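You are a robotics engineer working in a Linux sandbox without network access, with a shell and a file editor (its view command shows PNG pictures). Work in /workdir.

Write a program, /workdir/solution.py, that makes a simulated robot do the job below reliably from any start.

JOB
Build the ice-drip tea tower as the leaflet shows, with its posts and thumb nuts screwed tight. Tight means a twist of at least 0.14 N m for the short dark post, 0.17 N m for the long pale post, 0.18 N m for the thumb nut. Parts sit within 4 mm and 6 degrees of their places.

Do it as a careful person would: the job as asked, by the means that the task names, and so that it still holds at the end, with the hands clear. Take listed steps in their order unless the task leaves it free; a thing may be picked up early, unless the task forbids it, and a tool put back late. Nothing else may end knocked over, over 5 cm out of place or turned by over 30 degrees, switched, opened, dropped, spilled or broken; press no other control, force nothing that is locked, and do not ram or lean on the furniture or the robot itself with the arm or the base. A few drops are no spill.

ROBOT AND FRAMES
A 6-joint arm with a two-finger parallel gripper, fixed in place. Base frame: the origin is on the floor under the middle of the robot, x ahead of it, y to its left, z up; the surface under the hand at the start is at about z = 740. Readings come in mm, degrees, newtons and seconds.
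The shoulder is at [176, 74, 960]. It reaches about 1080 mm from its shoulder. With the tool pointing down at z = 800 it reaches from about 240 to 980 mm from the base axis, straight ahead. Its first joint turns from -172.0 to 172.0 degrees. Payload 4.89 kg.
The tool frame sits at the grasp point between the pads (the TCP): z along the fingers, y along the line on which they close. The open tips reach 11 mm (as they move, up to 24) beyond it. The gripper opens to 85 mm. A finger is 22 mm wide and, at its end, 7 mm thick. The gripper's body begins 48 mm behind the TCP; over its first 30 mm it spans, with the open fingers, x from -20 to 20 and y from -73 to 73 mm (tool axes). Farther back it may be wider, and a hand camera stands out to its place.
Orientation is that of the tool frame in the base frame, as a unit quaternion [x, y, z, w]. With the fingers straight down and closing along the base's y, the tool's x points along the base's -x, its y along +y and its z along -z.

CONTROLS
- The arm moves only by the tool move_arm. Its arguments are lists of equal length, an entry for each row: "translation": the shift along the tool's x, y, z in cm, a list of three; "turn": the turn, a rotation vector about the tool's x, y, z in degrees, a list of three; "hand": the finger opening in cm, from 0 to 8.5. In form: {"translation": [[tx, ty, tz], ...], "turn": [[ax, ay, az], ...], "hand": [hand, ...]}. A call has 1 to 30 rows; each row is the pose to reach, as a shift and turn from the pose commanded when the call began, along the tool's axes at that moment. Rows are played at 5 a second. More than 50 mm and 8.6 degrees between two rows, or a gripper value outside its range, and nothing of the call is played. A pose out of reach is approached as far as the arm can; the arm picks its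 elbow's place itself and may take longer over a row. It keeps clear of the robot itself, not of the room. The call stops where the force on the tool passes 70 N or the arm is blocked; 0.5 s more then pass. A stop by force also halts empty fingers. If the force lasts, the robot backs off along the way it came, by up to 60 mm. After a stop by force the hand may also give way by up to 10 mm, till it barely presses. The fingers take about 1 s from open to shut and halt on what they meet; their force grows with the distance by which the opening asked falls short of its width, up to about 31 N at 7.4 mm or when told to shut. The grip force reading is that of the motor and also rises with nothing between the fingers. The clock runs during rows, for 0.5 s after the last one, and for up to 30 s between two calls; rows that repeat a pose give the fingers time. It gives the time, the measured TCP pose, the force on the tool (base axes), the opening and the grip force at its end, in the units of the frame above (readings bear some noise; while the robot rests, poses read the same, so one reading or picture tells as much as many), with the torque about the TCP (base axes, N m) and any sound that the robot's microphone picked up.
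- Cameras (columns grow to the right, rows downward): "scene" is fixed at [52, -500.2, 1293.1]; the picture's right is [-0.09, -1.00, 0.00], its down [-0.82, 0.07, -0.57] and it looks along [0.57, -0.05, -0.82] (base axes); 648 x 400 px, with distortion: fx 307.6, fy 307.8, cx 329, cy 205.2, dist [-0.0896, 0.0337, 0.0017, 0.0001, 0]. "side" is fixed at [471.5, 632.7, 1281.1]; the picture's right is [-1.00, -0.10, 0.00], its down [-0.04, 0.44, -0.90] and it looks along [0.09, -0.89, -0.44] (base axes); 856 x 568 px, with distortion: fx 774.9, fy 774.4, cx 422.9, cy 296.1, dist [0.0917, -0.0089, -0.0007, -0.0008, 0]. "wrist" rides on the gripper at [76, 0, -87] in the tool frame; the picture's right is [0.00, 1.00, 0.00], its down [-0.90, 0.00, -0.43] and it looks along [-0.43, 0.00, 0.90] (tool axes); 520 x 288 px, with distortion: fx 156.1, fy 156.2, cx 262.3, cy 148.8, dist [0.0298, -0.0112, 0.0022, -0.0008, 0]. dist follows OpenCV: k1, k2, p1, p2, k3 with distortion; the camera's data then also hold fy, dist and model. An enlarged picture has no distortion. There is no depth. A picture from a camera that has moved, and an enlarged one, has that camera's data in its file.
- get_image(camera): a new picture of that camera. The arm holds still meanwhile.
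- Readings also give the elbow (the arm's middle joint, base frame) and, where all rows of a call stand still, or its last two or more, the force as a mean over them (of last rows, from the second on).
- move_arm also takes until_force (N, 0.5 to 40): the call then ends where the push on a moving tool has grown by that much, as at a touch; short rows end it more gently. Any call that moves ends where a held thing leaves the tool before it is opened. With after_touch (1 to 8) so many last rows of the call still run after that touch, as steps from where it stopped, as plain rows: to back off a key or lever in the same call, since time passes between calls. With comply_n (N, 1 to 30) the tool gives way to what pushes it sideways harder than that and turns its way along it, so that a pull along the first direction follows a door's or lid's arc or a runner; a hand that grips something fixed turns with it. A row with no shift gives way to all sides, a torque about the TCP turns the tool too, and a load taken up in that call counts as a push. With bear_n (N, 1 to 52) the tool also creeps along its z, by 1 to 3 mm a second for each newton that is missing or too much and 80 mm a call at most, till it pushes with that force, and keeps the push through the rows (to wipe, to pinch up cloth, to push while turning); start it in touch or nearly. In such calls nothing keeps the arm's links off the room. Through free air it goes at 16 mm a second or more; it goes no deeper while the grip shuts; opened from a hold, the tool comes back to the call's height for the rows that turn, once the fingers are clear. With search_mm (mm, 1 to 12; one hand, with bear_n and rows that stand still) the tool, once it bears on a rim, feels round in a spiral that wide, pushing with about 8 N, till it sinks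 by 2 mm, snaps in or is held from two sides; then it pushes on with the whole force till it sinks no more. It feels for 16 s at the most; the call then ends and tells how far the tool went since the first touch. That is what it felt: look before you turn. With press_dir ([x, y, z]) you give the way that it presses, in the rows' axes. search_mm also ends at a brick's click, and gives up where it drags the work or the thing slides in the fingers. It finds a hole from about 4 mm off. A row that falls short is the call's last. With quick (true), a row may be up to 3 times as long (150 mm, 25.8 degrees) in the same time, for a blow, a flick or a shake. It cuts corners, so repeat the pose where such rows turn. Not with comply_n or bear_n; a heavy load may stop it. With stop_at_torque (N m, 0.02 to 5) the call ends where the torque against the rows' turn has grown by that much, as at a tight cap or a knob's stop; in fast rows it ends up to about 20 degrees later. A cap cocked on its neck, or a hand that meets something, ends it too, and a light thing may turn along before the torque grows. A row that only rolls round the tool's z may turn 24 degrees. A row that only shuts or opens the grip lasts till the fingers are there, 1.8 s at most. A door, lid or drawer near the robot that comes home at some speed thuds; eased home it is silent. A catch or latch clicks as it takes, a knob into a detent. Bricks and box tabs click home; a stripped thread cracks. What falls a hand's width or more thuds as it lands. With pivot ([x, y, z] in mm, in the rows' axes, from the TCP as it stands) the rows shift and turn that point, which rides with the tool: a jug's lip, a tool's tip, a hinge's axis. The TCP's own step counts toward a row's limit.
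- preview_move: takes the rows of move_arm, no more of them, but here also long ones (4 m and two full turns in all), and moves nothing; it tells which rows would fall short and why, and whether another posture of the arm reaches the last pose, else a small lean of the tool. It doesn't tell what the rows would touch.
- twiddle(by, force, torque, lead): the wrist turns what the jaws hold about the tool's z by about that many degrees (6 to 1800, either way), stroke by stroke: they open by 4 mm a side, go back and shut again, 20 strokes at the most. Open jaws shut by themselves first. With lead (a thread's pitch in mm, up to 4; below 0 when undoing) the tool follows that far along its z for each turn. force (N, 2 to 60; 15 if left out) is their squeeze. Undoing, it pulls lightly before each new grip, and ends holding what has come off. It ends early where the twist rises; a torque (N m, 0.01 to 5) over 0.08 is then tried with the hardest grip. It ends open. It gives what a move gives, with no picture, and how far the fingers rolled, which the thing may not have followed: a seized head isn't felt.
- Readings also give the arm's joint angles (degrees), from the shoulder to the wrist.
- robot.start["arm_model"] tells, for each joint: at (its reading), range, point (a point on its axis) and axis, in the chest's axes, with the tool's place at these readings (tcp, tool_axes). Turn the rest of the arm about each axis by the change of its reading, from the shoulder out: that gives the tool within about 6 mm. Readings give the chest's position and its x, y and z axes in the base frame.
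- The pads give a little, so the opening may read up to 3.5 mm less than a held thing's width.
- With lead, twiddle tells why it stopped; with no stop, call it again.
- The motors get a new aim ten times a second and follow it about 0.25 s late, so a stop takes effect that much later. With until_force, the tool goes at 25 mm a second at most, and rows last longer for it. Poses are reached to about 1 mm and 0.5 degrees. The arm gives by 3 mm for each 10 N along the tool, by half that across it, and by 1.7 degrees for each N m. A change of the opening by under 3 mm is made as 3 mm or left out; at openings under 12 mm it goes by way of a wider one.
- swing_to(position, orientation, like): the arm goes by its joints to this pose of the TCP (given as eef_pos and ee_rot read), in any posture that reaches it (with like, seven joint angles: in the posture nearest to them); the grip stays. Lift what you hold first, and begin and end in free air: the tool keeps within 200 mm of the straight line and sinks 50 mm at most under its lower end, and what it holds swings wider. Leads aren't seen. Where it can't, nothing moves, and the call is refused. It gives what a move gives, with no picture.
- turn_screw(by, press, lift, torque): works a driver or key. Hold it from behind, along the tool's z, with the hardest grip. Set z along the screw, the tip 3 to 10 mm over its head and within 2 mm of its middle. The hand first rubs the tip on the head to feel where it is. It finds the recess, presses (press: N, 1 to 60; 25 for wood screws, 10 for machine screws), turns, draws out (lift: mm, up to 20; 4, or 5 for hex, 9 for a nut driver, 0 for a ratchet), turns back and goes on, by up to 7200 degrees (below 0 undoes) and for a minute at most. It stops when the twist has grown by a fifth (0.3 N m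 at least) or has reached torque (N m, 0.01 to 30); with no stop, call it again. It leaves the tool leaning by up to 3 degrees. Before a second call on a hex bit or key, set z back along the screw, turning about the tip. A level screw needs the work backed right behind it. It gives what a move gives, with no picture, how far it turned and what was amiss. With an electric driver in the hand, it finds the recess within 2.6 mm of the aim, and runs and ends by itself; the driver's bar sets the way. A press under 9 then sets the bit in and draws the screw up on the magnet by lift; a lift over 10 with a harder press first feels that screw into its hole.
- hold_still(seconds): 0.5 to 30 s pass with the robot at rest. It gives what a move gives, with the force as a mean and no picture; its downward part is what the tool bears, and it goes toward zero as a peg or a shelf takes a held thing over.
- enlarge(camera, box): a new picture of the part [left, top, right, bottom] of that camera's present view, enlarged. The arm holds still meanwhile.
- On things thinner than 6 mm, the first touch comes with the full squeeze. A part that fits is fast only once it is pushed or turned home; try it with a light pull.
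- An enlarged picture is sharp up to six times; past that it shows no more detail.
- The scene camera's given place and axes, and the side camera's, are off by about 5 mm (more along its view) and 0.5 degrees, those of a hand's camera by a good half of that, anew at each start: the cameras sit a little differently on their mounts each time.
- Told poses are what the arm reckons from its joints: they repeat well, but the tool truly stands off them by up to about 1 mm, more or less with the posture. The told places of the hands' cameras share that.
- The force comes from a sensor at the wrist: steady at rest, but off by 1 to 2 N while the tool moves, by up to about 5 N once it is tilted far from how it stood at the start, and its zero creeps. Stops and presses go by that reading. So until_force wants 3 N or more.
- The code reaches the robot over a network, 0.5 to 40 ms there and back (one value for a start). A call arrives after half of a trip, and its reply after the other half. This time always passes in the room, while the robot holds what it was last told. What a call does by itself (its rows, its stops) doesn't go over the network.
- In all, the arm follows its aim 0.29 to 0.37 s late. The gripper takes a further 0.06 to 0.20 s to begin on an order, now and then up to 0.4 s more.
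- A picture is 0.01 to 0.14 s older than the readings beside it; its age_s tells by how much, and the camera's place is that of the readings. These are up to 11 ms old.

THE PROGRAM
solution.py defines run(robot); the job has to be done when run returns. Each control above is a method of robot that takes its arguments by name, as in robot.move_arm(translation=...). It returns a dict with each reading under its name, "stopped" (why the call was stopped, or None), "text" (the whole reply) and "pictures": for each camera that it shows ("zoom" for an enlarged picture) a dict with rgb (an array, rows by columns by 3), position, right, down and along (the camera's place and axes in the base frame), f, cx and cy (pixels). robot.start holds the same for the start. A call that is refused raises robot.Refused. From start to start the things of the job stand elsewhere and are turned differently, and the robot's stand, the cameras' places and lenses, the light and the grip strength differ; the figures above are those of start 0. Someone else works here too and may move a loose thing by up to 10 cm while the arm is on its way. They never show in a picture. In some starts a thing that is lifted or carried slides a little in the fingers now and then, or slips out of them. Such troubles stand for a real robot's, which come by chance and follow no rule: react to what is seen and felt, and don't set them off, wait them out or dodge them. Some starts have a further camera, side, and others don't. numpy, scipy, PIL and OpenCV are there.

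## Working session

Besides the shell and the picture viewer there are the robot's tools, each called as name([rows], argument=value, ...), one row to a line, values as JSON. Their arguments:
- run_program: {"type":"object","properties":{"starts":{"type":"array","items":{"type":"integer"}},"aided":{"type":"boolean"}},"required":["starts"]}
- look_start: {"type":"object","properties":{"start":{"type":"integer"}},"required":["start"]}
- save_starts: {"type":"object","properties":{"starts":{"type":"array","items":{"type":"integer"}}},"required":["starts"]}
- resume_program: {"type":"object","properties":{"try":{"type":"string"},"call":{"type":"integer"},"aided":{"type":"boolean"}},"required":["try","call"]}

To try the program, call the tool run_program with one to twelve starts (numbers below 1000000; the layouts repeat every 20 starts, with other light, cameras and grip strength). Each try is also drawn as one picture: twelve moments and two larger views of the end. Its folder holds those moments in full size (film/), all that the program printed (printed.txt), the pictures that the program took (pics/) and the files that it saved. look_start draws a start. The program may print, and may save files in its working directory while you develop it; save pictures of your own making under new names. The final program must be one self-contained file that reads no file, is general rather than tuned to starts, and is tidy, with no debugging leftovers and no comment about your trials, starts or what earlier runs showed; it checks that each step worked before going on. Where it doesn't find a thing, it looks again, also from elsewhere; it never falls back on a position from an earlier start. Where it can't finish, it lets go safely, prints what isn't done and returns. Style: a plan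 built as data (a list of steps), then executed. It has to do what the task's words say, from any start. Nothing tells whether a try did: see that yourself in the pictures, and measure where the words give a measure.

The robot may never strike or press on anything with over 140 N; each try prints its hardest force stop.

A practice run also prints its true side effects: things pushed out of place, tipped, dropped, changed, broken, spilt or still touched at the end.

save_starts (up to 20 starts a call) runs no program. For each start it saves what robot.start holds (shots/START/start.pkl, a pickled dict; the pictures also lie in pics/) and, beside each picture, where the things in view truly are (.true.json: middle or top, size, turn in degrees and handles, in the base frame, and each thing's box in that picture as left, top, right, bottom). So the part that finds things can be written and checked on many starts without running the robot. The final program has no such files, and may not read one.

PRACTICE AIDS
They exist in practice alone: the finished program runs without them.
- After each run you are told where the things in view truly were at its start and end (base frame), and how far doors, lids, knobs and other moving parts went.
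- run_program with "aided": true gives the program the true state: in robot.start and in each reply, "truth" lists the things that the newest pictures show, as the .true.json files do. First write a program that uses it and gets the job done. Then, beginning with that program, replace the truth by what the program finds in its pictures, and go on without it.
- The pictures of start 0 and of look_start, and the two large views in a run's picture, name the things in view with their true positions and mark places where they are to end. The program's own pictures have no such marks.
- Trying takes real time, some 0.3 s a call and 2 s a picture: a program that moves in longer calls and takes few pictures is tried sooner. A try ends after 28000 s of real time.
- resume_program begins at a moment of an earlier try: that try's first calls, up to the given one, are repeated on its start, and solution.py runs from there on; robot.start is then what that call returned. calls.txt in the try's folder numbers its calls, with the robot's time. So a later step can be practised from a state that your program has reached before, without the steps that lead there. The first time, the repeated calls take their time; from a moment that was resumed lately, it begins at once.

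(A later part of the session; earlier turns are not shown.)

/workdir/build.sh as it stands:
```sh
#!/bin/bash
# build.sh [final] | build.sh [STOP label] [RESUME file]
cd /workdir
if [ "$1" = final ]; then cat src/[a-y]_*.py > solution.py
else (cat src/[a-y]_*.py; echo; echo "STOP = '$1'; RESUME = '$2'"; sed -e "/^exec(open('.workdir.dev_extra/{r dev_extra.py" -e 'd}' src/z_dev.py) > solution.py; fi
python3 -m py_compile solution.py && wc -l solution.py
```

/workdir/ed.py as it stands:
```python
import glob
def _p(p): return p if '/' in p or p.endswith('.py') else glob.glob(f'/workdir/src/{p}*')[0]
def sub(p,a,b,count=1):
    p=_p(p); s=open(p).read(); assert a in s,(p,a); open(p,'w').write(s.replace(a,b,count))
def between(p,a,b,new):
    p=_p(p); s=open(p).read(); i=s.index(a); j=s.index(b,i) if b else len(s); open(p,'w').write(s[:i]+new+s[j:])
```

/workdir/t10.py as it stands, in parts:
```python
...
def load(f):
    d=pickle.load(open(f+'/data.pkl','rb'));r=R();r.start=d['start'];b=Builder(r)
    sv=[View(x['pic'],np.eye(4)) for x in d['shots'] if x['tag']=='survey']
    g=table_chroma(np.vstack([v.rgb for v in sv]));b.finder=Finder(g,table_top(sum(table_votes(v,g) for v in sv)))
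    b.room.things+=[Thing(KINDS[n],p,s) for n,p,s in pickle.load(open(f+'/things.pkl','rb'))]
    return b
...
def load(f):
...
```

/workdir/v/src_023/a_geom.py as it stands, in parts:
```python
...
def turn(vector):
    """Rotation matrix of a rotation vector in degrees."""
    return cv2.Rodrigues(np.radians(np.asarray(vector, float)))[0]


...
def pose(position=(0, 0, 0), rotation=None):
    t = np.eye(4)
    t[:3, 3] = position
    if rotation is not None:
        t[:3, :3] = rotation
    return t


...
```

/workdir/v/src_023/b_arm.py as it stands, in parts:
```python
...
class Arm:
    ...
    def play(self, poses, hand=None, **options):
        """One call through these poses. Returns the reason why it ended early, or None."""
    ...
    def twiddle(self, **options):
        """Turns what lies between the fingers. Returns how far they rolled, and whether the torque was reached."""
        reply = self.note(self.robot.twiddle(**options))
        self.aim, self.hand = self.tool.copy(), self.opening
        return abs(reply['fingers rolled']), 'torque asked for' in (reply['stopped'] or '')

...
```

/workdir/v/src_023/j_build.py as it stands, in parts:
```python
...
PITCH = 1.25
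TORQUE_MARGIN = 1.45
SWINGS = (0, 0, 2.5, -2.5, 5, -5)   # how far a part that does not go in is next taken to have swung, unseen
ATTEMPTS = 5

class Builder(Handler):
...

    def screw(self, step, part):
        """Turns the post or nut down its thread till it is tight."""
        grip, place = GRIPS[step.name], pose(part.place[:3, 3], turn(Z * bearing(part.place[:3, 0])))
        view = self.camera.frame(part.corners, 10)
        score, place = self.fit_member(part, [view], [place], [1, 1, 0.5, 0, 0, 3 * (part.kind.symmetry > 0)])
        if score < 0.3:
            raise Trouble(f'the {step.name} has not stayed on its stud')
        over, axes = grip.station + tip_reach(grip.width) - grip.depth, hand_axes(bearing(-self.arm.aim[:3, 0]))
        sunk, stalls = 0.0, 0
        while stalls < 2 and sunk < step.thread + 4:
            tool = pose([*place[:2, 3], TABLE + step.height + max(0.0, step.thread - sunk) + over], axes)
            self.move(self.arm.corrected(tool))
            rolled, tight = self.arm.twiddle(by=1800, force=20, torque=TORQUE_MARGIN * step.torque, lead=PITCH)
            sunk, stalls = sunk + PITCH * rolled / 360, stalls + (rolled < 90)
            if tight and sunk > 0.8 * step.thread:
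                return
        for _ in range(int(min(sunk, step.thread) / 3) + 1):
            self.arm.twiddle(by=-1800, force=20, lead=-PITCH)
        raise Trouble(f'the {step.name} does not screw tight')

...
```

resume_program(try="023_start119", call=216)

```text
start 119: the program ran to its end; ended at 665 s after 29 calls; force stops 0; side effects: it high0 is still touched; picture: runs/027_start119/film.png
truly, at the start (base frame, mm): tower base middle [472.0, -366.0, 757.0], turned 58.0 degrees; glass beaker middle [430.0, -639.0, 773.0], turned 57.0 degrees; tower shelf middle [699.0, -163.0, 757.0], turned -143.0 degrees; seat ring middle [116.0, -424.0, 749.0], turned 41.0 degrees; tower shelf middle [752.0, -235.0, 757.0], turned -143.0 degrees; seat ring middle [241.0, -448.0, 749.0], turned 160.0 degrees; leaf funnel middle [659.0, -389.0, 776.0], turned 161.0 degrees; leaf basket middle [208.0, -524.0, 758.0], turned 128.0 degrees; drip plate middle [285.0, -313.0, 748.0], turned -26.0 degrees; ice funnel middle [45.0, -533.0, 786.0], turned 146.0 degrees; funnel lid middle [315.0, -750.0, 748.0], turned -166.0 degrees; valve needle middle [252.0, -639.0, 796.0], turned -135.0 degrees; short dark post middle [479.0, -118.0, 752.0], turned 179.0 degrees; long pale post middle [577.0, -32.0, 797.0], turned -172.0 degrees; thumb nut middle [392.0, -165.0, 748.0], turned 131.0 degrees; short dark post middle [368.0, -262.0, 752.0], turned -77.0 degrees
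truly, at the end (base frame, mm): tower base middle [472.0, -365.0, 757.0], turned 58.0 degrees; glass beaker middle [472.0, -365.0, 791.0], turned 55.0 degrees; tower shelf middle [699.0, -163.0, 757.0], turned -143.0 degrees; seat ring middle [116.0, -424.0, 749.0], turned 41.0 degrees; tower shelf middle [472.0, -365.0, 847.0], turned 57.0 degrees; seat ring middle [241.0, -448.0, 749.0], turned 160.0 degrees; leaf funnel middle [659.0, -389.0, 776.0], turned 161.0 degrees; leaf basket middle [208.0, -524.0, 758.0], turned 128.0 degrees; drip plate middle [285.0, -313.0, 748.0], turned -26.0 degrees; ice funnel middle [45.0, -533.0, 786.0], turned 146.0 degrees; funnel lid middle [315.0, -750.0, 748.0], turned -166.0 degrees; valve needle middle [252.0, -639.0, 796.0], turned -135.0 degrees; short dark post middle [512.0, -302.0, 813.0], turned -12.0 degrees; long pale post middle [432.0, -429.0, 909.0], turned 146.0 degrees; thumb nut middle [392.0, -165.0, 748.0], turned 131.0 degrees; short dark post middle [432.0, -429.0, 813.0], turned 93.0 degrees
opening 28.5 [-0.02, 0.04, 0.0]
tightening: [(0.3, 0.21), (1.0, 0.19), (1.7, 0.17), (2.4, 0.2), (3.1, 0.17), (4.0, 0.23), (4.7, 0.2), (5.4, 0.18), (6.1, 0.19), (6.8, 0.17), (7.6, 0.15), (8.4, 0.16), (9.2, 0.14), (9.5, 0.16)]
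loosening: [(9.5, -0.01), (8.9, -0.25), (8.3, -0.19), (7.5, -0.18), (6.7, -0.18), (5.9, -0.17), (5.2, -0.16), (4.7, -0.17), (3.9, -0.13), (3.1, -0.12), (2.3, -0.12), (2.0, -0.11), (1.1, -0.09), (0.3, -0.1)]
```

```bash
cd /workdir && cat > solution.py <<'E'
from scipy.spatial.transform import Rotation as R
def run(robot):
    def ang(r): return round(float((q0.inv() * R.from_quat(r['ee_rot'])).as_rotvec(degrees=True)[2]), 1)
    r = robot.move_arm(translation=[[0, 0, 0]] * 8, turn=[[0, 0, 0]] * 8, hand=[0.0] * 8)
    q0 = R.from_quat(r['ee_rot'])
    for tq in (0.18, 0.18, 0.22, 0.26, 0.30):
        r = robot.move_arm(translation=[[0, 0, 0]] * 30, turn=[[0, 0, 0.3 * (i + 1)] for i in range(30)], hand=[0.0] * 30, stop_at_torque=tq)
        print(tq, ang(r), r['wrist_torque'], r['force'], (r['stopped'] or '')[:60], [(t['name'], t.get('turn'), t.get('yaw')) for t in r.get('truth', []) if 'base' in t['name']])
        r = robot.move_arm(translation=[[0, 0, 0]] * 5, turn=[[0, 0, 0]] * 5, hand=[3.6] * 5)
        r = robot.move_arm(translation=[[0, 0, 0]] * 5, turn=[[0, 0, 0]] * 5, hand=[0.0] * 5)
        print('   regripped', ang(r), r['wrist_torque'])
E
```

```text
(no output)
```

resume_program(try="023_start119", call=398)

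```text
start 119: the program ran to its end; ended at 1239 s after 16 calls; force stops 0; side effects: it nut0 is still touched; picture: runs/028_start119/film.png
truly, at the start (base frame, mm): tower base middle [472.0, -366.0, 757.0], turned 58.0 degrees; glass beaker middle [430.0, -639.0, 773.0], turned 57.0 degrees; tower shelf middle [699.0, -163.0, 757.0], turned -143.0 degrees; seat ring middle [116.0, -424.0, 749.0], turned 41.0 degrees; tower shelf middle [752.0, -235.0, 757.0], turned -143.0 degrees; seat ring middle [241.0, -448.0, 749.0], turned 160.0 degrees; leaf funnel middle [659.0, -389.0, 776.0], turned 161.0 degrees; leaf basket middle [208.0, -524.0, 758.0], turned 128.0 degrees; drip plate middle [285.0, -313.0, 748.0], turned -26.0 degrees; ice funnel middle [45.0, -533.0, 786.0], turned 146.0 degrees; funnel lid middle [315.0, -750.0, 748.0], turned -166.0 degrees; valve needle middle [252.0, -639.0, 796.0], turned -135.0 degrees; short dark post middle [479.0, -118.0, 752.0], turned 179.0 degrees; long pale post middle [577.0, -32.0, 797.0], turned -172.0 degrees; thumb nut middle [392.0, -165.0, 748.0], turned 131.0 degrees; short dark post middle [368.0, -262.0, 752.0], turned -77.0 degrees
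truly, at the end (base frame, mm): tower base middle [472.0, -365.0, 757.0], turned 58.0 degrees; glass beaker middle [472.0, -365.0, 791.0], turned 55.0 degrees; tower shelf middle [473.0, -365.0, 951.0], turned 58.0 degrees; seat ring middle [116.0, -424.0, 749.0], turned 41.0 degrees; tower shelf middle [472.0, -365.0, 847.0], turned 57.0 degrees; seat ring middle [472.0, -366.0, 852.0], turned 166.0 degrees; leaf funnel middle [473.0, -366.0, 871.0], turned 131.0 degrees; leaf basket middle [472.0, -367.0, 897.0], turned 140.0 degrees; drip plate middle [471.0, -366.0, 916.0], turned -34.0 degrees; ice funnel middle [45.0, -533.0, 786.0], turned 146.0 degrees; funnel lid middle [315.0, -750.0, 748.0], turned -166.0 degrees; valve needle middle [252.0, -639.0, 796.0], turned -135.0 degrees; short dark post middle [512.0, -302.0, 813.0], turned -12.0 degrees; long pale post middle [432.0, -429.0, 909.0], turned 140.0 degrees; thumb nut middle [432.0, -429.0, 964.0], turned 95.0 degrees; short dark post middle [432.0, -429.0, 813.0], turned 93.0 degrees
0.18 0.1 [-0.06, -0.02, -0.01] [-0.4, 0.3, 1.0] stopped in row 3: the torque grew by the amount asked; the c []
   regripped 0.1 [-0.02, -0.01, 0.0]
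0.18 0.3 [-0.07, -0.03, -0.01] [-0.4, 0.4, 0.9] stopped in row 4: the torque grew by the amount asked; the c []
   regripped 0.3 [-0.07, 0.04, 0.0]
0.22 2.4 [-0.05, -0.02, -0.02] [-0.3, 0.4, 0.4] stopped in row 10: the torque grew by the amount asked; the  []
   regripped 2.4 [-0.06, -0.03, 0.0]
0.26 9.6 [-0.02, 0.08, -0.01] [0.3, 0.1, 0.5] stopped in row 26: the torque grew by the amount asked; the  []
   regripped 9.5 [-0.04, 0.06, 0.0]
0.3 12.1 [-0.02, 0.04, -0.1] [0.2, 0.0, 0.6] stopped in row 12: the torque grew by the amount asked; the  []
   regripped 12.1 [0.0, 0.09, 0.01]
```

```bash
cd /workdir && cat > solution.py <<'E'
from scipy.spatial.transform import Rotation as R
def run(robot):
    def ang(r): return round(float((q0.inv() * R.from_quat(r['ee_rot'])).as_rotvec(degrees=True)[2]), 1)
    def still(n, hand): return robot.move_arm(translation=[[0, 0, 0]] * n, turn=[[0, 0, 0]] * n, hand=[hand] * n)
    def truth():
        r = robot.get_image(camera='scene')
        return [(t['name'][-4:], [v for k, v in t.items() if 'turn' in k]) for t in r.get('truth', []) if any(n in t['name'] for n in ('base', 'nut', 'post'))]
    r = still(8, 0.0)
    q0 = R.from_quat(r['ee_rot'])
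    print(truth())
    for tq in (0.28, 0.34, 0.42, 0.55):
        r = robot.move_arm(translation=[[0, 0, 0]] * 30, turn=[[0, 0, 0.6 * (i + 1)] for i in range(30)], hand=[0.0] * 30, stop_at_torque=tq)
        print(tq, ang(r), r['wrist_torque'], r['force'], (r['stopped'] or '')[:40], r.get('sound'), truth())
        still(2, 3.6); still(5, 0.0)
        out = []
        for _ in range(2):
            r = robot.move_arm(translation=[[0, 0, 0]] * 2, turn=[[0, 0, -0.7]] * 2, hand=[0.0] * 2); out.append((ang(r), r['wrist_torque'][2]))
        print('   back', out)
        still(2, 3.6); still(5, 0.0)
E
```

```text
(no output)
```

resume_program(try="023_start119", call=398, aided=true)

```text
start 119: the program ran to its end; ended at 1259 s after 34 calls; force stops 0; side effects: it nut0 is still touched; picture: runs/029_start119/film.png
truly, at the start (base frame, mm): tower base middle [472.0, -366.0, 757.0], turned 58.0 degrees; glass beaker middle [430.0, -639.0, 773.0], turned 57.0 degrees; tower shelf middle [699.0, -163.0, 757.0], turned -143.0 degrees; seat ring middle [116.0, -424.0, 749.0], turned 41.0 degrees; tower shelf middle [752.0, -235.0, 757.0], turned -143.0 degrees; seat ring middle [241.0, -448.0, 749.0], turned 160.0 degrees; leaf funnel middle [659.0, -389.0, 776.0], turned 161.0 degrees; leaf basket middle [208.0, -524.0, 758.0], turned 128.0 degrees; drip plate middle [285.0, -313.0, 748.0], turned -26.0 degrees; ice funnel middle [45.0, -533.0, 786.0], turned 146.0 degrees; funnel lid middle [315.0, -750.0, 748.0], turned -166.0 degrees; valve needle middle [252.0, -639.0, 796.0], turned -135.0 degrees; short dark post middle [479.0, -118.0, 752.0], turned 179.0 degrees; long pale post middle [577.0, -32.0, 797.0], turned -172.0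 degrees; thumb nut middle [392.0, -165.0, 748.0], turned 131.0 degrees; short dark post middle [368.0, -262.0, 752.0], turned -77.0 degrees
truly, at the end (base frame, mm): tower base middle [472.0, -365.0, 757.0], turned 58.0 degrees; glass beaker middle [472.0, -365.0, 791.0], turned 55.0 degrees; tower shelf middle [473.0, -366.0, 951.0], turned 58.0 degrees; seat ring middle [116.0, -424.0, 749.0], turned 41.0 degrees; tower shelf middle [472.0, -365.0, 847.0], turned 57.0 degrees; seat ring middle [472.0, -366.0, 852.0], turned 166.0 degrees; leaf funnel middle [473.0, -366.0, 871.0], turned 131.0 degrees; leaf basket middle [472.0, -367.0, 897.0], turned 140.0 degrees; drip plate middle [471.0, -366.0, 916.0], turned -34.0 degrees; ice funnel middle [45.0, -533.0, 786.0], turned 146.0 degrees; funnel lid middle [315.0, -750.0, 748.0], turned -166.0 degrees; valve needle middle [252.0, -639.0, 796.0], turned -135.0 degrees; short dark post middle [512.0, -302.0, 813.0], turned -13.0 degrees; long pale post middle [432.0, -429.0, 909.0], turned 139.0 degrees; thumb nut middle [432.0, -429.0, 964.0], turned 90.0 degrees; short dark post middle [432.0, -429.0, 813.0], turned 93.0 degrees
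[('base', []), ('post', []), ('post', []), (' nut', []), ('post', [])]
0.28 11.5 [-0.05, 0.01, -0.26] [-0.2, 0.1, 0.8] stopped in row 21: the torque grew by th None [('base', []), ('post', []), ('post', []), (' nut', []), ('post', [])]
   back [(11.1, -0.21), (10.4, -0.23)]
0.34 14.8 [-0.05, -0.04, -0.28] [0.0, 0.6, 0.2] stopped in row 11: the torque grew by th None [('base', []), ('post', []), ('post', []), (' nut', []), ('post', [])]
   back [(14.2, -0.23), (13.6, -0.3)]
0.42 17.8 [-0.1, 0.05, 0.02] [0.3, 0.6, 0.4] stopped in row 10: the torque grew by th None [('base', []), ('post', []), ('post', []), (' nut', []), ('post', [])]
   back [(17.7, -0.24), (16.8, -0.22)]
0.55 33.9 [-0.12, 0.04, 0.28] [0.5, 0.2, 0.3]  None [('base', []), ('post', []), ('post', []), (' nut', []), ('post', [])]
   back [(34.2, -0.22), (33.7, -0.37)]
```

```bash
cd /workdir && python3 -c "
import json,glob
print(json.load(open(sorted(glob.glob('shots/0/pics/*scene*.true.json'))[0]))[0] if isinstance(json.load(open(sorted(glob.glob('shots/0/pics/*scene*.true.json'))[0])),list) else str(json.load(open(sorted(glob.glob('shots/0/pics/*scene*.true.json'))[0])))[:500])"
cat > solution.py <<'E'
from scipy.spatial.transform import Rotation as R
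def run(robot):
    def ang(r): return round(float((q0.inv() * R.from_quat(r['ee_rot'])).as_rotvec(degrees=True)[2]), 1)
    def still(n, hand): return robot.move_arm(translation=[[0, 0, 0]] * n, turn=[[0, 0, 0]] * n, hand=[hand] * n)
    def truth():
        r = robot.get_image(camera='scene')
        return [(t['name'][-9:], [v for k, v in t.items() if k in ('yaw', 'turned', 'turn', 'angle')]) for t in r.get('truth', []) if 'base' in t['name'] or 'post' in t['name'] and t['centre'][2] > 805]
    r = still(1, 0.0)
    q0 = R.from_quat(r['ee_rot'])
    print(r['opening'], r['wrist_torque'], truth())
    for tq in ((0.28, 0.34) if r['eef_pos'][2] > 900 else (0.23, 0.28)):
        r = robot.move_arm(translation=[[0, 0, 0]] * 30, turn=[[0, 0, 0.5 * (i + 1)] for i in range(30)], hand=[0.0] * 30, stop_at_torque=tq)
        print(tq, ang(r), r['wrist_torque'], r['force'], r['opening'], (r['stopped'] or '')[:40], r.get('sound'), truth())
        still(1, 3.6); still(1, 0.0)
        out = []
        for _ in range(2):
            r = robot.move_arm(translation=[[0, 0, 0]] * 2, turn=[[0, 0, -0.7]] * 2, hand=[0.0] * 2); out.append((ang(r), r['wrist_torque'][2]))
        print('   back', out, truth())
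        still(1, 3.6); still(1, 0.0)
E
```

```text
{'time_s': 0.0, 'things': [{'name': 'tower base', 'centre': [480.0, -374.0, 757.0], 'size': [204.0, 116.0, 34.0], 'yaw': 63.0, 'tilt': 0, 'foot_top_z': [740.0, 774.0], 'box': [207, 159, 313, 230]}, {'name': 'glass beaker', 'centre': [231.0, -487.0, 773.0], 'size': [56.0, 56.0, 66.0], 'yaw': -45.0, 'tilt': 0, 'foot_top_z': [740.0, 806.0], 'box': [300, 272, 334, 316]}, {'name': 'tower shelf', 'centre': [694.0, -218.0, 757.0], 'size': [192.0, 54.0, 10.0], 'yaw': -148.0, 'tilt': 0, 'foot_top_z': [75
```

resume_program(try="023_start119", call=216, aided=true)

```text
start 119: the program ran to its end; ended at 664 s after 20 calls; force stops 0; side effects: it high0 is still touched; picture: runs/030_start119/film.png
truly, at the start (base frame, mm): tower base middle [472.0, -366.0, 757.0], turned 58.0 degrees; glass beaker middle [430.0, -639.0, 773.0], turned 57.0 degrees; tower shelf middle [699.0, -163.0, 757.0], turned -143.0 degrees; seat ring middle [116.0, -424.0, 749.0], turned 41.0 degrees; tower shelf middle [752.0, -235.0, 757.0], turned -143.0 degrees; seat ring middle [241.0, -448.0, 749.0], turned 160.0 degrees; leaf funnel middle [659.0, -389.0, 776.0], turned 161.0 degrees; leaf basket middle [208.0, -524.0, 758.0], turned 128.0 degrees; drip plate middle [285.0, -313.0, 748.0], turned -26.0 degrees; ice funnel middle [45.0, -533.0, 786.0], turned 146.0 degrees; funnel lid middle [315.0, -750.0, 748.0], turned -166.0 degrees; valve needle middle [252.0, -639.0, 796.0], turned -135.0 degrees; short dark post middle [479.0, -118.0, 752.0], turned 179.0 degrees; long pale post middle [577.0, -32.0, 797.0], turned -172.0 degrees; thumb nut middle [392.0, -165.0, 748.0], turned 131.0 degrees; short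 dark post middle [368.0, -262.0, 752.0], turned -77.0 degrees
truly, at the end (base frame, mm): tower base middle [472.0, -365.0, 757.0], turned 58.0 degrees; glass beaker middle [472.0, -365.0, 791.0], turned 55.0 degrees; tower shelf middle [699.0, -163.0, 757.0], turned -143.0 degrees; seat ring middle [116.0, -424.0, 749.0], turned 41.0 degrees; tower shelf middle [472.0, -365.0, 847.0], turned 57.0 degrees; seat ring middle [241.0, -448.0, 749.0], turned 160.0 degrees; leaf funnel middle [659.0, -389.0, 776.0], turned 161.0 degrees; leaf basket middle [208.0, -524.0, 758.0], turned 128.0 degrees; drip plate middle [285.0, -313.0, 748.0], turned -26.0 degrees; ice funnel middle [45.0, -533.0, 786.0], turned 146.0 degrees; funnel lid middle [315.0, -750.0, 748.0], turned -166.0 degrees; valve needle middle [252.0, -639.0, 796.0], turned -135.0 degrees; short dark post middle [512.0, -302.0, 813.0], turned -12.0 degrees; long pale post middle [432.0, -429.0, 909.0], turned 135.0 degrees; thumb nut middle [392.0, -165.0, 748.0], turned 131.0 degrees; short dark post middle [432.0, -429.0, 813.0], turned 93.0 degrees
28.5 [0.02, 0.05, 0.0] [('ower base', [58.0]), ('dark post', [-12.0]), ('pale post', [140.0]), ('dark post', [93.0])]
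0.28 15.1 [-0.2, 0.16, 0.04] [-0.1, 0.9, 0.0] 27.4  None [('ower base', [58.0]), ('dark post', [-12.0]), ('pale post', [138.0]), ('dark post', [93.0])]
   back [(15.0, -0.2), (14.3, -0.19)] [('ower base', [58.0]), ('dark post', [-12.0]), ('pale post', [139.0]), ('dark post', [93.0])]
0.34 28.3 [-0.04, 0.01, 0.31] [-0.1, 0.3, -0.4] 24.7  None [('ower base', [58.0]), ('dark post', [-12.0]), ('pale post', [135.0]), ('dark post', [93.0])]
   back [(28.5, -0.17), (28.0, -0.27)] [('ower base', [58.0]), ('dark post', [-12.0]), ('pale post', [135.0]), ('dark post', [93.0])]
```

resume_program(try="023_start119", call=77, aided=true)

```text
start 119: the program ran to its end; ended at 217 s after 20 calls; force stops 0; side effects: it low0 is still touched; picture: runs/031_start119/film.png
truly, at the start (base frame, mm): tower base middle [472.0, -366.0, 757.0], turned 58.0 degrees; glass beaker middle [430.0, -639.0, 773.0], turned 57.0 degrees; tower shelf middle [699.0, -163.0, 757.0], turned -143.0 degrees; seat ring middle [116.0, -424.0, 749.0], turned 41.0 degrees; tower shelf middle [752.0, -235.0, 757.0], turned -143.0 degrees; seat ring middle [241.0, -448.0, 749.0], turned 160.0 degrees; leaf funnel middle [659.0, -389.0, 776.0], turned 161.0 degrees; leaf basket middle [208.0, -524.0, 758.0], turned 128.0 degrees; drip plate middle [285.0, -313.0, 748.0], turned -26.0 degrees; ice funnel middle [45.0, -533.0, 786.0], turned 146.0 degrees; funnel lid middle [315.0, -750.0, 748.0], turned -166.0 degrees; valve needle middle [252.0, -639.0, 796.0], turned -135.0 degrees; short dark post middle [479.0, -118.0, 752.0], turned 179.0 degrees; long pale post middle [577.0, -32.0, 797.0], turned -172.0 degrees; thumb nut middle [392.0, -165.0, 748.0], turned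 131.0 degrees; short dark post middle [368.0, -262.0, 752.0], turned -77.0 degrees
truly, at the end (base frame, mm): tower base middle [473.0, -365.0, 757.0], turned 58.0 degrees; glass beaker middle [430.0, -639.0, 773.0], turned 57.0 degrees; tower shelf middle [699.0, -163.0, 757.0], turned -143.0 degrees; seat ring middle [116.0, -424.0, 749.0], turned 41.0 degrees; tower shelf middle [752.0, -235.0, 757.0], turned -143.0 degrees; seat ring middle [241.0, -448.0, 749.0], turned 160.0 degrees; leaf funnel middle [659.0, -389.0, 776.0], turned 161.0 degrees; leaf basket middle [208.0, -524.0, 758.0], turned 128.0 degrees; drip plate middle [285.0, -313.0, 748.0], turned -26.0 degrees; ice funnel middle [45.0, -533.0, 786.0], turned 146.0 degrees; funnel lid middle [315.0, -750.0, 748.0], turned -166.0 degrees; valve needle middle [252.0, -639.0, 796.0], turned -135.0 degrees; short dark post middle [512.0, -302.0, 813.0], turned -16.0 degrees; long pale post middle [577.0, -32.0, 797.0], turned -172.0 degrees; thumb nut middle [392.0, -165.0, 748.0], turned 131.0 degrees; short dark post middle [368.0, -262.0, 752.0], turned -77.0 degrees
28.9 [-0.04, -0.05, 0.0] [('ower base', [58.0]), ('dark post', [-11.0])]
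0.23 0.8 [-0.1, -0.02, -0.24] [0.0, 0.7, 0.1] 28.9 stopped in row 4: the torque grew by the None [('ower base', [58.0]), ('dark post', [-12.0])]
   back [(0.2, -0.25), (-0.6, -0.24)] [('ower base', [58.0]), ('dark post', [-11.0])]
0.28 5.0 [-0.01, 0.05, -0.06] [0.4, -0.3, -0.5] 28.9 stopped in row 15: the torque grew by th None [('ower base', [58.0]), ('dark post', [-17.0])]
   back [(4.4, -0.25), (3.7, -0.24)] [('ower base', [58.0]), ('dark post', [-16.0])]
```

```bash
cd /workdir && cat > solution.py <<'E'
from scipy.spatial.transform import Rotation as R
def run(robot):
    def ang(r): return round(float((q0.inv() * R.from_quat(r['ee_rot'])).as_rotvec(degrees=True)[2]), 1)
    def still(n, hand): return robot.move_arm(translation=[[0, 0, 0]] * n, turn=[[0, 0, 0]] * n, hand=[hand] * n)
    def truth():
        r = robot.get_image(camera='scene')
        return [(t['name'][-9:], t['yaw']) for t in r.get('truth', []) if 'base' in t['name'] or 'post' in t['name'] and t['centre'][2] > 805]
    r = still(1, 0.0)
    q0 = R.from_quat(r['ee_rot'])
    for tq in (0.30, 0.35, 0.42, 0.5, 0.6):
        r = robot.move_arm(translation=[[0, 0, 0]] * 30, turn=[[0, 0, 0.7 * (i + 1)] for i in range(30)], hand=[0.0] * 30, stop_at_torque=tq)
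        print(tq, ang(r), r['wrist_torque'], r['force'], r['opening'], (r['stopped'] or '')[:40], r.get('sound'), truth())
        still(1, 3.8); still(1, 0.0)
E
grep -h "tower.*base moved" runs/02[13]_*/log.txt | awk '{for(i=1;i<=NF;i++) if($i ~ /\]$/ && i>8){print $(i+1); break}}' | sort -g | awk '{a[NR]=$1} END{print a[1],a[2],a[3],a[5],a[10],a[int(NR/2)],a[NR-3],a[NR]}'
```

```text
-4.41 -0.6 -0.41 -0.38 -0.33 -0.0 0.5 0.57
```

resume_program(try="023_start119", call=77, aided=true)

```text
start 119: the program ran to its end; ended at 227 s after 21 calls; force stops 0; side effects: it low0 is still touched; picture: runs/032_start119/film.png
truly, at the start (base frame, mm): tower base middle [472.0, -366.0, 757.0], turned 58.0 degrees; glass beaker middle [430.0, -639.0, 773.0], turned 57.0 degrees; tower shelf middle [699.0, -163.0, 757.0], turned -143.0 degrees; seat ring middle [116.0, -424.0, 749.0], turned 41.0 degrees; tower shelf middle [752.0, -235.0, 757.0], turned -143.0 degrees; seat ring middle [241.0, -448.0, 749.0], turned 160.0 degrees; leaf funnel middle [659.0, -389.0, 776.0], turned 161.0 degrees; leaf basket middle [208.0, -524.0, 758.0], turned 128.0 degrees; drip plate middle [285.0, -313.0, 748.0], turned -26.0 degrees; ice funnel middle [45.0, -533.0, 786.0], turned 146.0 degrees; funnel lid middle [315.0, -750.0, 748.0], turned -166.0 degrees; valve needle middle [252.0, -639.0, 796.0], turned -135.0 degrees; short dark post middle [479.0, -118.0, 752.0], turned 179.0 degrees; long pale post middle [577.0, -32.0, 797.0], turned -172.0 degrees; thumb nut middle [392.0, -165.0, 748.0], turned 131.0 degrees; short dark post middle [368.0, -262.0, 752.0], turned -77.0 degrees
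truly, at the end (base frame, mm): tower base middle [473.0, -365.0, 757.0], turned 58.0 degrees; glass beaker middle [430.0, -639.0, 773.0], turned 57.0 degrees; tower shelf middle [699.0, -163.0, 757.0], turned -143.0 degrees; seat ring middle [116.0, -424.0, 749.0], turned 41.0 degrees; tower shelf middle [752.0, -235.0, 757.0], turned -143.0 degrees; seat ring middle [241.0, -448.0, 749.0], turned 160.0 degrees; leaf funnel middle [659.0, -389.0, 776.0], turned 161.0 degrees; leaf basket middle [208.0, -524.0, 758.0], turned 128.0 degrees; drip plate middle [285.0, -313.0, 748.0], turned -26.0 degrees; ice funnel middle [45.0, -533.0, 786.0], turned 146.0 degrees; funnel lid middle [315.0, -750.0, 748.0], turned -166.0 degrees; valve needle middle [252.0, -639.0, 796.0], turned -135.0 degrees; short dark post middle [512.0, -302.0, 813.0], turned -17.0 degrees; long pale post middle [577.0, -32.0, 797.0], turned -172.0 degrees; thumb nut middle [392.0, -165.0, 748.0], turned 131.0 degrees; short dark post middle [368.0, -262.0, 752.0], turned -77.0 degrees
0.3 6.3 [0.0, -0.01, -0.25] [0.1, -0.3, -0.3] 28.9 stopped in row 11: the torque grew by th None [('ower base', 58.0), ('dark post', -17.0)]
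0.35 6.7 [0.02, -0.01, -0.26] [0.0, -0.2, -0.1] 28.9 stopped in row 4: the torque grew by the None [('ower base', 58.0), ('dark post', -17.0)]
0.42 26.9 [-0.03, 0.09, 0.06] [0.7, 0.2, 0.4] 27.0  None [('ower base', 58.0), ('dark post', -17.0)]
0.5 37.9 [-0.07, 0.06, 0.02] [0.4, 0.7, 0.0] 25.1 stopped in row 17: the torque grew by th None [('ower base', 58.0), ('dark post', -17.0)]
0.6 38.8 [-0.02, 0.02, 0.03] [0.2, 0.2, -0.2] 25.1 stopped in row 4: the torque grew by the None [('ower base', 58.0), ('dark post', -17.0)]
```

```bash
cd /workdir && python3 - <<'E'
from ed import *
sub('j_build',"""TORQUE_MARGIN = 1.45
""","""SNUG = 1.45                                 # the twist that ends the quick turning, as a multiple of the tight one
TWIST_MARGINS = (2, 2, 2, 1.8, 1.6, 1.4)    # the like for each slow stroke after it
""")
sub('j_build',"""SWINGS = (0, 0, 2.5, -2.5, 5, -5)   # how far a part that does not go in is next taken to have swung, unseen
""","""SWINGS = (0, 0, 2.5, -2.5, 5, -5)           # how far a part that does not go in is next taken to have swung, unseen
""")
sub('j_build','''    def screw(self, step, part):
''','''    def tighten(self, step):
        """Turns the last degrees slowly with the hardest grip. Tells whether the twist has grown well past tight."""
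        for margin in TWIST_MARGINS:
            self.arm.play([self.arm.aim], 0)
            stroke = [self.arm.aim @ pose(rotation=turn(Z * 0.5 * row)) for row in range(1, 31)]
            stop = self.arm.play(stroke, stop_at_torque=margin * step.torque)
            self.arm.play([self.arm.aim], GRIPS[step.name].width + 16)
            if 'torque grew' in (stop or ''):
                return True
        return False

    def screw(self, step, part):
''')
sub('j_build',"""            rolled, tight = self.arm.twiddle(by=1800, force=20, torque=TORQUE_MARGIN * step.torque, lead=PITCH)
""","""            rolled, snug = self.arm.twiddle(by=1800, force=20, torque=SNUG * step.torque, lead=PITCH)
""")
sub('j_build',"""            if tight and sunk > 0.8 * step.thread:
""","""            if snug and sunk > 0.8 * step.thread and self.tighten(step):
""")
E
./build.sh; (time (python3 t37.py 1 8 > /tmp/a.txt & python3 t37.py 2 8 > /tmp/b.txt; wait)) 2>&1 | grep real; cat /tmp/a.txt /tmp/b.txt | sort | cut -c1-230
```

```text
2176 solution.py
Still running in the background as job /tmp/bash_jobs.1000/5ba438c20962 (pid 10092).
```

```bash
cat /tmp/bash_jobs.1000/5ba438c20962/stdout
```

```text
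2176 solution.py
real	18m56.259s
basket 180 12s L36>68,P24>52,D0>0, | L36>68,P36>40,D0>0, | L36>68,P24>52,D0>0, | L36>68,P24>52,D0>0, | L36>68,P36>40,D0>0, | L36>68,P36>40,D0>0, | L36>68,P24>52,D0>0, | L36>68,P24>52,D0>0,
basket 180 7s L36>68,P24>52,D0>0, | L36>68,P36>40,D0>0, | L36>68,P24>52,D0>0, | L36>68,P24>52,D0>0, | L36>68,P24>52,D0>0, | L36>68,P24>52,D0>0, | L36>68,P24>52,D0>0, | L36>68,P24>52,D0>0,
basket 78 1s P-45>33,D0>0, | P-45>33,D0>0, | P24>54,D0>0, | P-54>24,D0>0, | P24>54,D0>0, | P-45>33,D0>0, | P-45>33,D0>0, | P24>54,D0>0,
basket 78 2s P24>54,D0>0, | P24>54,D0>0, | P24>54,D0>0, | P24>54,D0>0, | NOWAY | L24>24,P24>54,D0>0, | P12>66,D0>0, | L0>0,P-45>33,D0>0,
beaker 180 16s L24>66,P36>54,D0>0, | L24>66,P24>66,D0>0, | L36>54,P36>54,D0>0, | L36>54,P36>54,D0>0, | L36>54,P36>54,D0>0, | L24>66,P-36>54,D0>0, | L24>66,P-45>45,D0>0, | L24>66,P36>54,D0>0,
beaker 180 17s L24>66,P-45>45,D0>0, | L24>66,P36>54,D0>0, | L24>66,P36>54,D0>0, | L36>54,P36>54,D0>0, | L24>66,P-36>54,D0>0, | L36>54,P36>54,D0>0, | L24>66,P36>54,D0>0, | L36>54,P36>54,D0>0,
beaker 90 4s P-45>45,D0>0, | P24>66,D0>0, | P-54>36,D0>0, | P24>66,D0>0, | P36>54,D0>0, | L0>0,P36>54,D0>0, | L-12>12,P36>54,D0>0, | NOWAY
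beaker 90 4s P24>66,D0>0, | P-45>45,D0>0, | P36>54,D0>0, | P-45>45,D0>0, | P-45>45,D0>0, | P24>66,D0>0, | P24>66,D0>0, | P24>66,D0>0,
dark post 90 1s P-36>54,D0>0, | P-36>54,D0>0, | P24>66,D0>0, | P36>54,D0>0, | P24>66,D0>0, | L0>0,P36>54,D0>0, | P36>54,D0>0, | P-36>54,D0>0,
dark post 90 2s P-36>54,D0>0, | P12>78,D0>0, | P24>66,D0>0, | P-36>54,D0>0, | P-36>54,D0>0, | P36>54,D0>0, | P-36>54,D0>0, | NOWAY
ice funnel 180 6s L36>54,D36>54, | L24>66,D36>54, | L24>66,D36>54, | L-45>45,D-45>45, | L24>66,D36>54, | L24>66,D-36>54, | L24>66,D36>54, | L24>66,D36>54,
ice funnel 180 7s L24>66,D36>54, | L24>66,P24>66,D0>0, | L36>54,D36>54, | L36>54,D36>54, | L24>66,D-36>54, | L24>66,D36>54, | L24>66,D36>54, | L24>66,D-36>54,
ice funnel 51 1s D-24>27, | D-45>6, | D-36>15, | D-45>6, | P-24>75,D0>0, | NOWAY | D0>51, | D36>15,
ice funnel 51 1s D-45>6, | D0>51, | P-24>75,D0>0, | D-12>39, | P12>63,D0>0, | D12>39, | D-45>6, | D-12>39,
ice funnel 90 2s D-36>54, | L0>0,D36>54, | P12>78,D0>0, | D-36>54, | P12>78,D0>0, | D-36>54, | D-36>54, | D36>54,
ice funnel 90 2s L0>0,D36>54, | D-36>54, | NOWAY | D-36>54, | P24>66,D0>0, | D-36>54, | NOWAY | L0>0,D-36>54,
leaf funnel 180 8s L36>54,P36>54,D0>0, | L24>66,P-36>54,D0>0, | L36>54,P36>54,D0>0, | L36>54,P36>54,D0>0, | L24>66,P36>54,D0>0, | L36>54,P36>54,D0>0, | L36>54,D36>54, | L24>66,P36>54,D0>0,
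leaf funnel 180 9s L24>66,P36>54,D0>0, | L24>66,P36>54,D0>0, | L24>66,P36>54,D0>0, | L24>66,P36>54,D0>0, | L24>66,P36>54,D0>0, | L24>66,D-36>54, | L24>66,D-36>54, | L24>66,P24>66,D0>0,
leaf funnel 57 5s D36>21, | P0>57,D0>0, | D-36>21, | P0>57,D0>0, | D45>12, | P0>57,D0>0, | D-45>12, | D45>12,
leaf funnel 57 6s D-54>3, | D36>21, | P0>57,D0>0, | D-24>33, | D-45>12, | D-45>12, | D-36>21, | L24>24,D-24>33,
leaf funnel 90 5s P36>54,D0>0, | D-36>54, | P24>66,D0>0, | L0>0,P-36>54,D0>0, | D-36>54, | P36>54,D0>0, | P-45>45,D0>0, | D36>54,
leaf funnel 90 6s L0>0,D36>54, | NOWAY | NOWAY | P-54>36,D0>0, | L0>0,P36>54,D0>0, | P36>54,D0>0, | P-36>54,D0>0, | L-24>24,P36>54,D0>0,
lid 180 3s L36>68,D0>0, | L36>68,D0>0, | L36>68,D0>0, | L36>68,D0>0, | L36>68,D0>0, | L36>68,D0>0, | L36>68,D0>0, | L36>68,D0>0,
lid 180 4s L36>68,D0>0, | L36>68,D0>0, | L36>68,D0>0, | L36>68,D0>0, | L36>68,D0>0, | L36>68,D0>0, | L36>68,D0>0, | L36>68,D0>0,
lid 90 1s P36>54,D0>0, | P45>45,D0>0, | P-54>36,D0>0, | P-45>45,D0>0, | NOWAY | P24>66,D0>0, | P36>54,D0>0, | L0>0,P36>54,D0>0,
lid 90 2s P36>54,D0>0, | P36>54,D0>0, | L-12>12,P36>54,D0>0, | L0>0,P36>54,D0>0, | P24>66,D0>0, | P36>54,D0>0, | P-54>36,D0>0, | P36>54,D0>0,
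needle 180 4s L36>68,D36>40, | L36>68,D24>52, | L36>68,D-24>52, | L36>68,D24>52, | L36>68,D24>52, | L45>59,D36>40, | L36>68,D-24>52, | L36>68,D-24>52,
needle 180 5s L36>68,D24>52, | L36>68,D24>52, | L36>68,D24>52, | L36>68,D24>52, | L36>68,D24>52, | L36>68,D24>52, | L45>59,D36>40, | L36>68,D-24>52,
needle 85 1s NOWAY | D36>49, | D-36>49, | D36>49, | L0>0,D-36>49, | NOWAY | NOWAY | D-36>49,
needle 85 2s D-36>49, | L0>0,D-36>49, | D-36>49, | D-36>49, | P12>73,D0>0, | L0>0,D36>49, | NOWAY | D-36>49,
nut 180 10s L24>66,P36>54,D0>0, | L24>66,P36>54,D0>0, | L36>54,P36>54,D0>0, | L24>66,P36>54,D0>0, | L24>66,P36>54,D0>0, | L36>54,P36>54,D0>0, | L36>54,P36>54,D0>0, | L24>66,P36>54,D0>0,
nut 180 4s L24>66,P36>54,D0>0, | L36>54,P36>54,D0>0, | L24>66,P36>54,D0>0, | L24>66,P36>54,D0>0, | L36>54,P36>54,D0>0, | L24>66,P36>54,D0>0, | L24>66,P36>54,D0>0, | L36>54,P36>54,D0>0,
nut 90 2s NOWAY | L-24>24,P45>45,D0>0, | NOWAY | P36>54,D0>0, | NOWAY | L-36>36,P36>54,D0>0, | P36>54,D0>0, | L-24>24,P36>54,D0>0,
nut 90 2s P36>54,D0>0, | L-24>24,P36>54,D0>0, | P24>66,D0>0, | P36>54,D0>0, | P24>66,D0>0, | L-24>24,P36>54,D0>0, | L0>0,P24>66,D0>0, | P36>54,D0>0,
pale post 90 1s P-36>54,D0>0, | P-36>54,D0>0, | P36>54,D0>0, | P-45>45,D0>0, | P-36>54,D0>0, | P-54>36,D0>0, | P-36>54,D0>0, | P36>54,D0>0,
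pale post 90 1s P45>45,D0>0, | P-36>54,D0>0, | P-54>36,D0>0, | P-36>54,D0>0, | P12>78,D0>0, | P-36>54,D0>0, | P12>78,D0>0, | L12>12,P36>54,D0>0,
plate 180 12s L36>68,D0>0, | L36>68,D0>0, | L36>68,D0>0, | L36>68,D0>0, | L36>68,D0>0, | L36>68,D0>0, | L36>68,D0>0, | L36>68,D0>0,
plate 180 5s L36>68,D0>0, | L36>68,D0>0, | L36>68,D0>0, | L36>68,D0>0, | L36>68,D0>0, | L36>68,D0>0, | L36>68,D0>0, | L36>68,D0>0,
plate 90 1s L-24>24,P36>54,D0>0, | NOWAY | L0>0,P24>66,D0>0, | L0>0,P24>66,D0>0, | P36>54,D0>0, | P36>54,D0>0, | P36>54,D0>0, | NOWAY
plate 90 3s L0>0,P36>54,D0>0, | L0>0,P36>54,D0>0, | P24>66,D0>0, | L0>0,P36>54,D0>0, | P24>66,D0>0, | P36>54,D0>0, | P-54>36,D0>0, | L0>0,P36>54,D0>0,
ring 180 13s L36>68,D0>0, | L45>59,D0>0, | L36>68,D0>0, | L36>68,D0>0, | L36>68,D0>0, | L36>68,D0>0, | L36>68,D-12>12, | L36>68,D0>0,
ring 180 20s L0>0,L36>68,D0>0, | L36>68,D0>0, | L36>68,D0>0, | L36>68,D0>0, | L36>68,D0>0, | L36>68,D0>0, | L36>68,D0>0, | L36>68,D0>0,
ring 180 22s L36>68,D0>0, | L36>68,D0>0, | L36>68,D-12>12, | L36>68,D0>0, | L36>68,D0>0, | L36>68,D0>0, | L36>68,D0>0, | L36>68,D0>0,
ring 180 23s L36>68,D0>0, | L36>68,D0>0, | L36>68,D0>0, | L36>68,D0>0, | L36>68,D0>0, | L36>68,D0>0, | L36>68,D0>0, | L12>12,L36>68,D0>0,
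ring 54 1s NOWAY | P0>54,D0>0, | P0>54,D0>0, | NOWAY | P0>54,D0>0, | NOWAY | L-24>24,P12>42,D0>0, | NOWAY
ring 54 1s P0>54,D0>0, | P24>30,D0>0, | P-36>18,D0>0, | P24>30,D0>0, | P12>42,D0>0, | P-36>18,D0>0, | P12>42,D0>0, | L12>12,P12>42,D0>0,
ring 54 2s P12>42,D0>0, | P0>54,D0>0, | P-24>30,D0>0, | P24>30,D0>0, | P-12>42,D0>0, | P-24>30,D0>0, | L24>24,P-54>0,D0>0, | L0>0,P12>42,D0>0,
ring 54 3s P24>30,D0>0, | NOWAY | NOWAY | P0>54,D0>0, | P-24>30,D0>0, | P0>54,D0>0, | L-45>45,P24>30,D0>0, | L-24>24,P0>54,D0>0,
```

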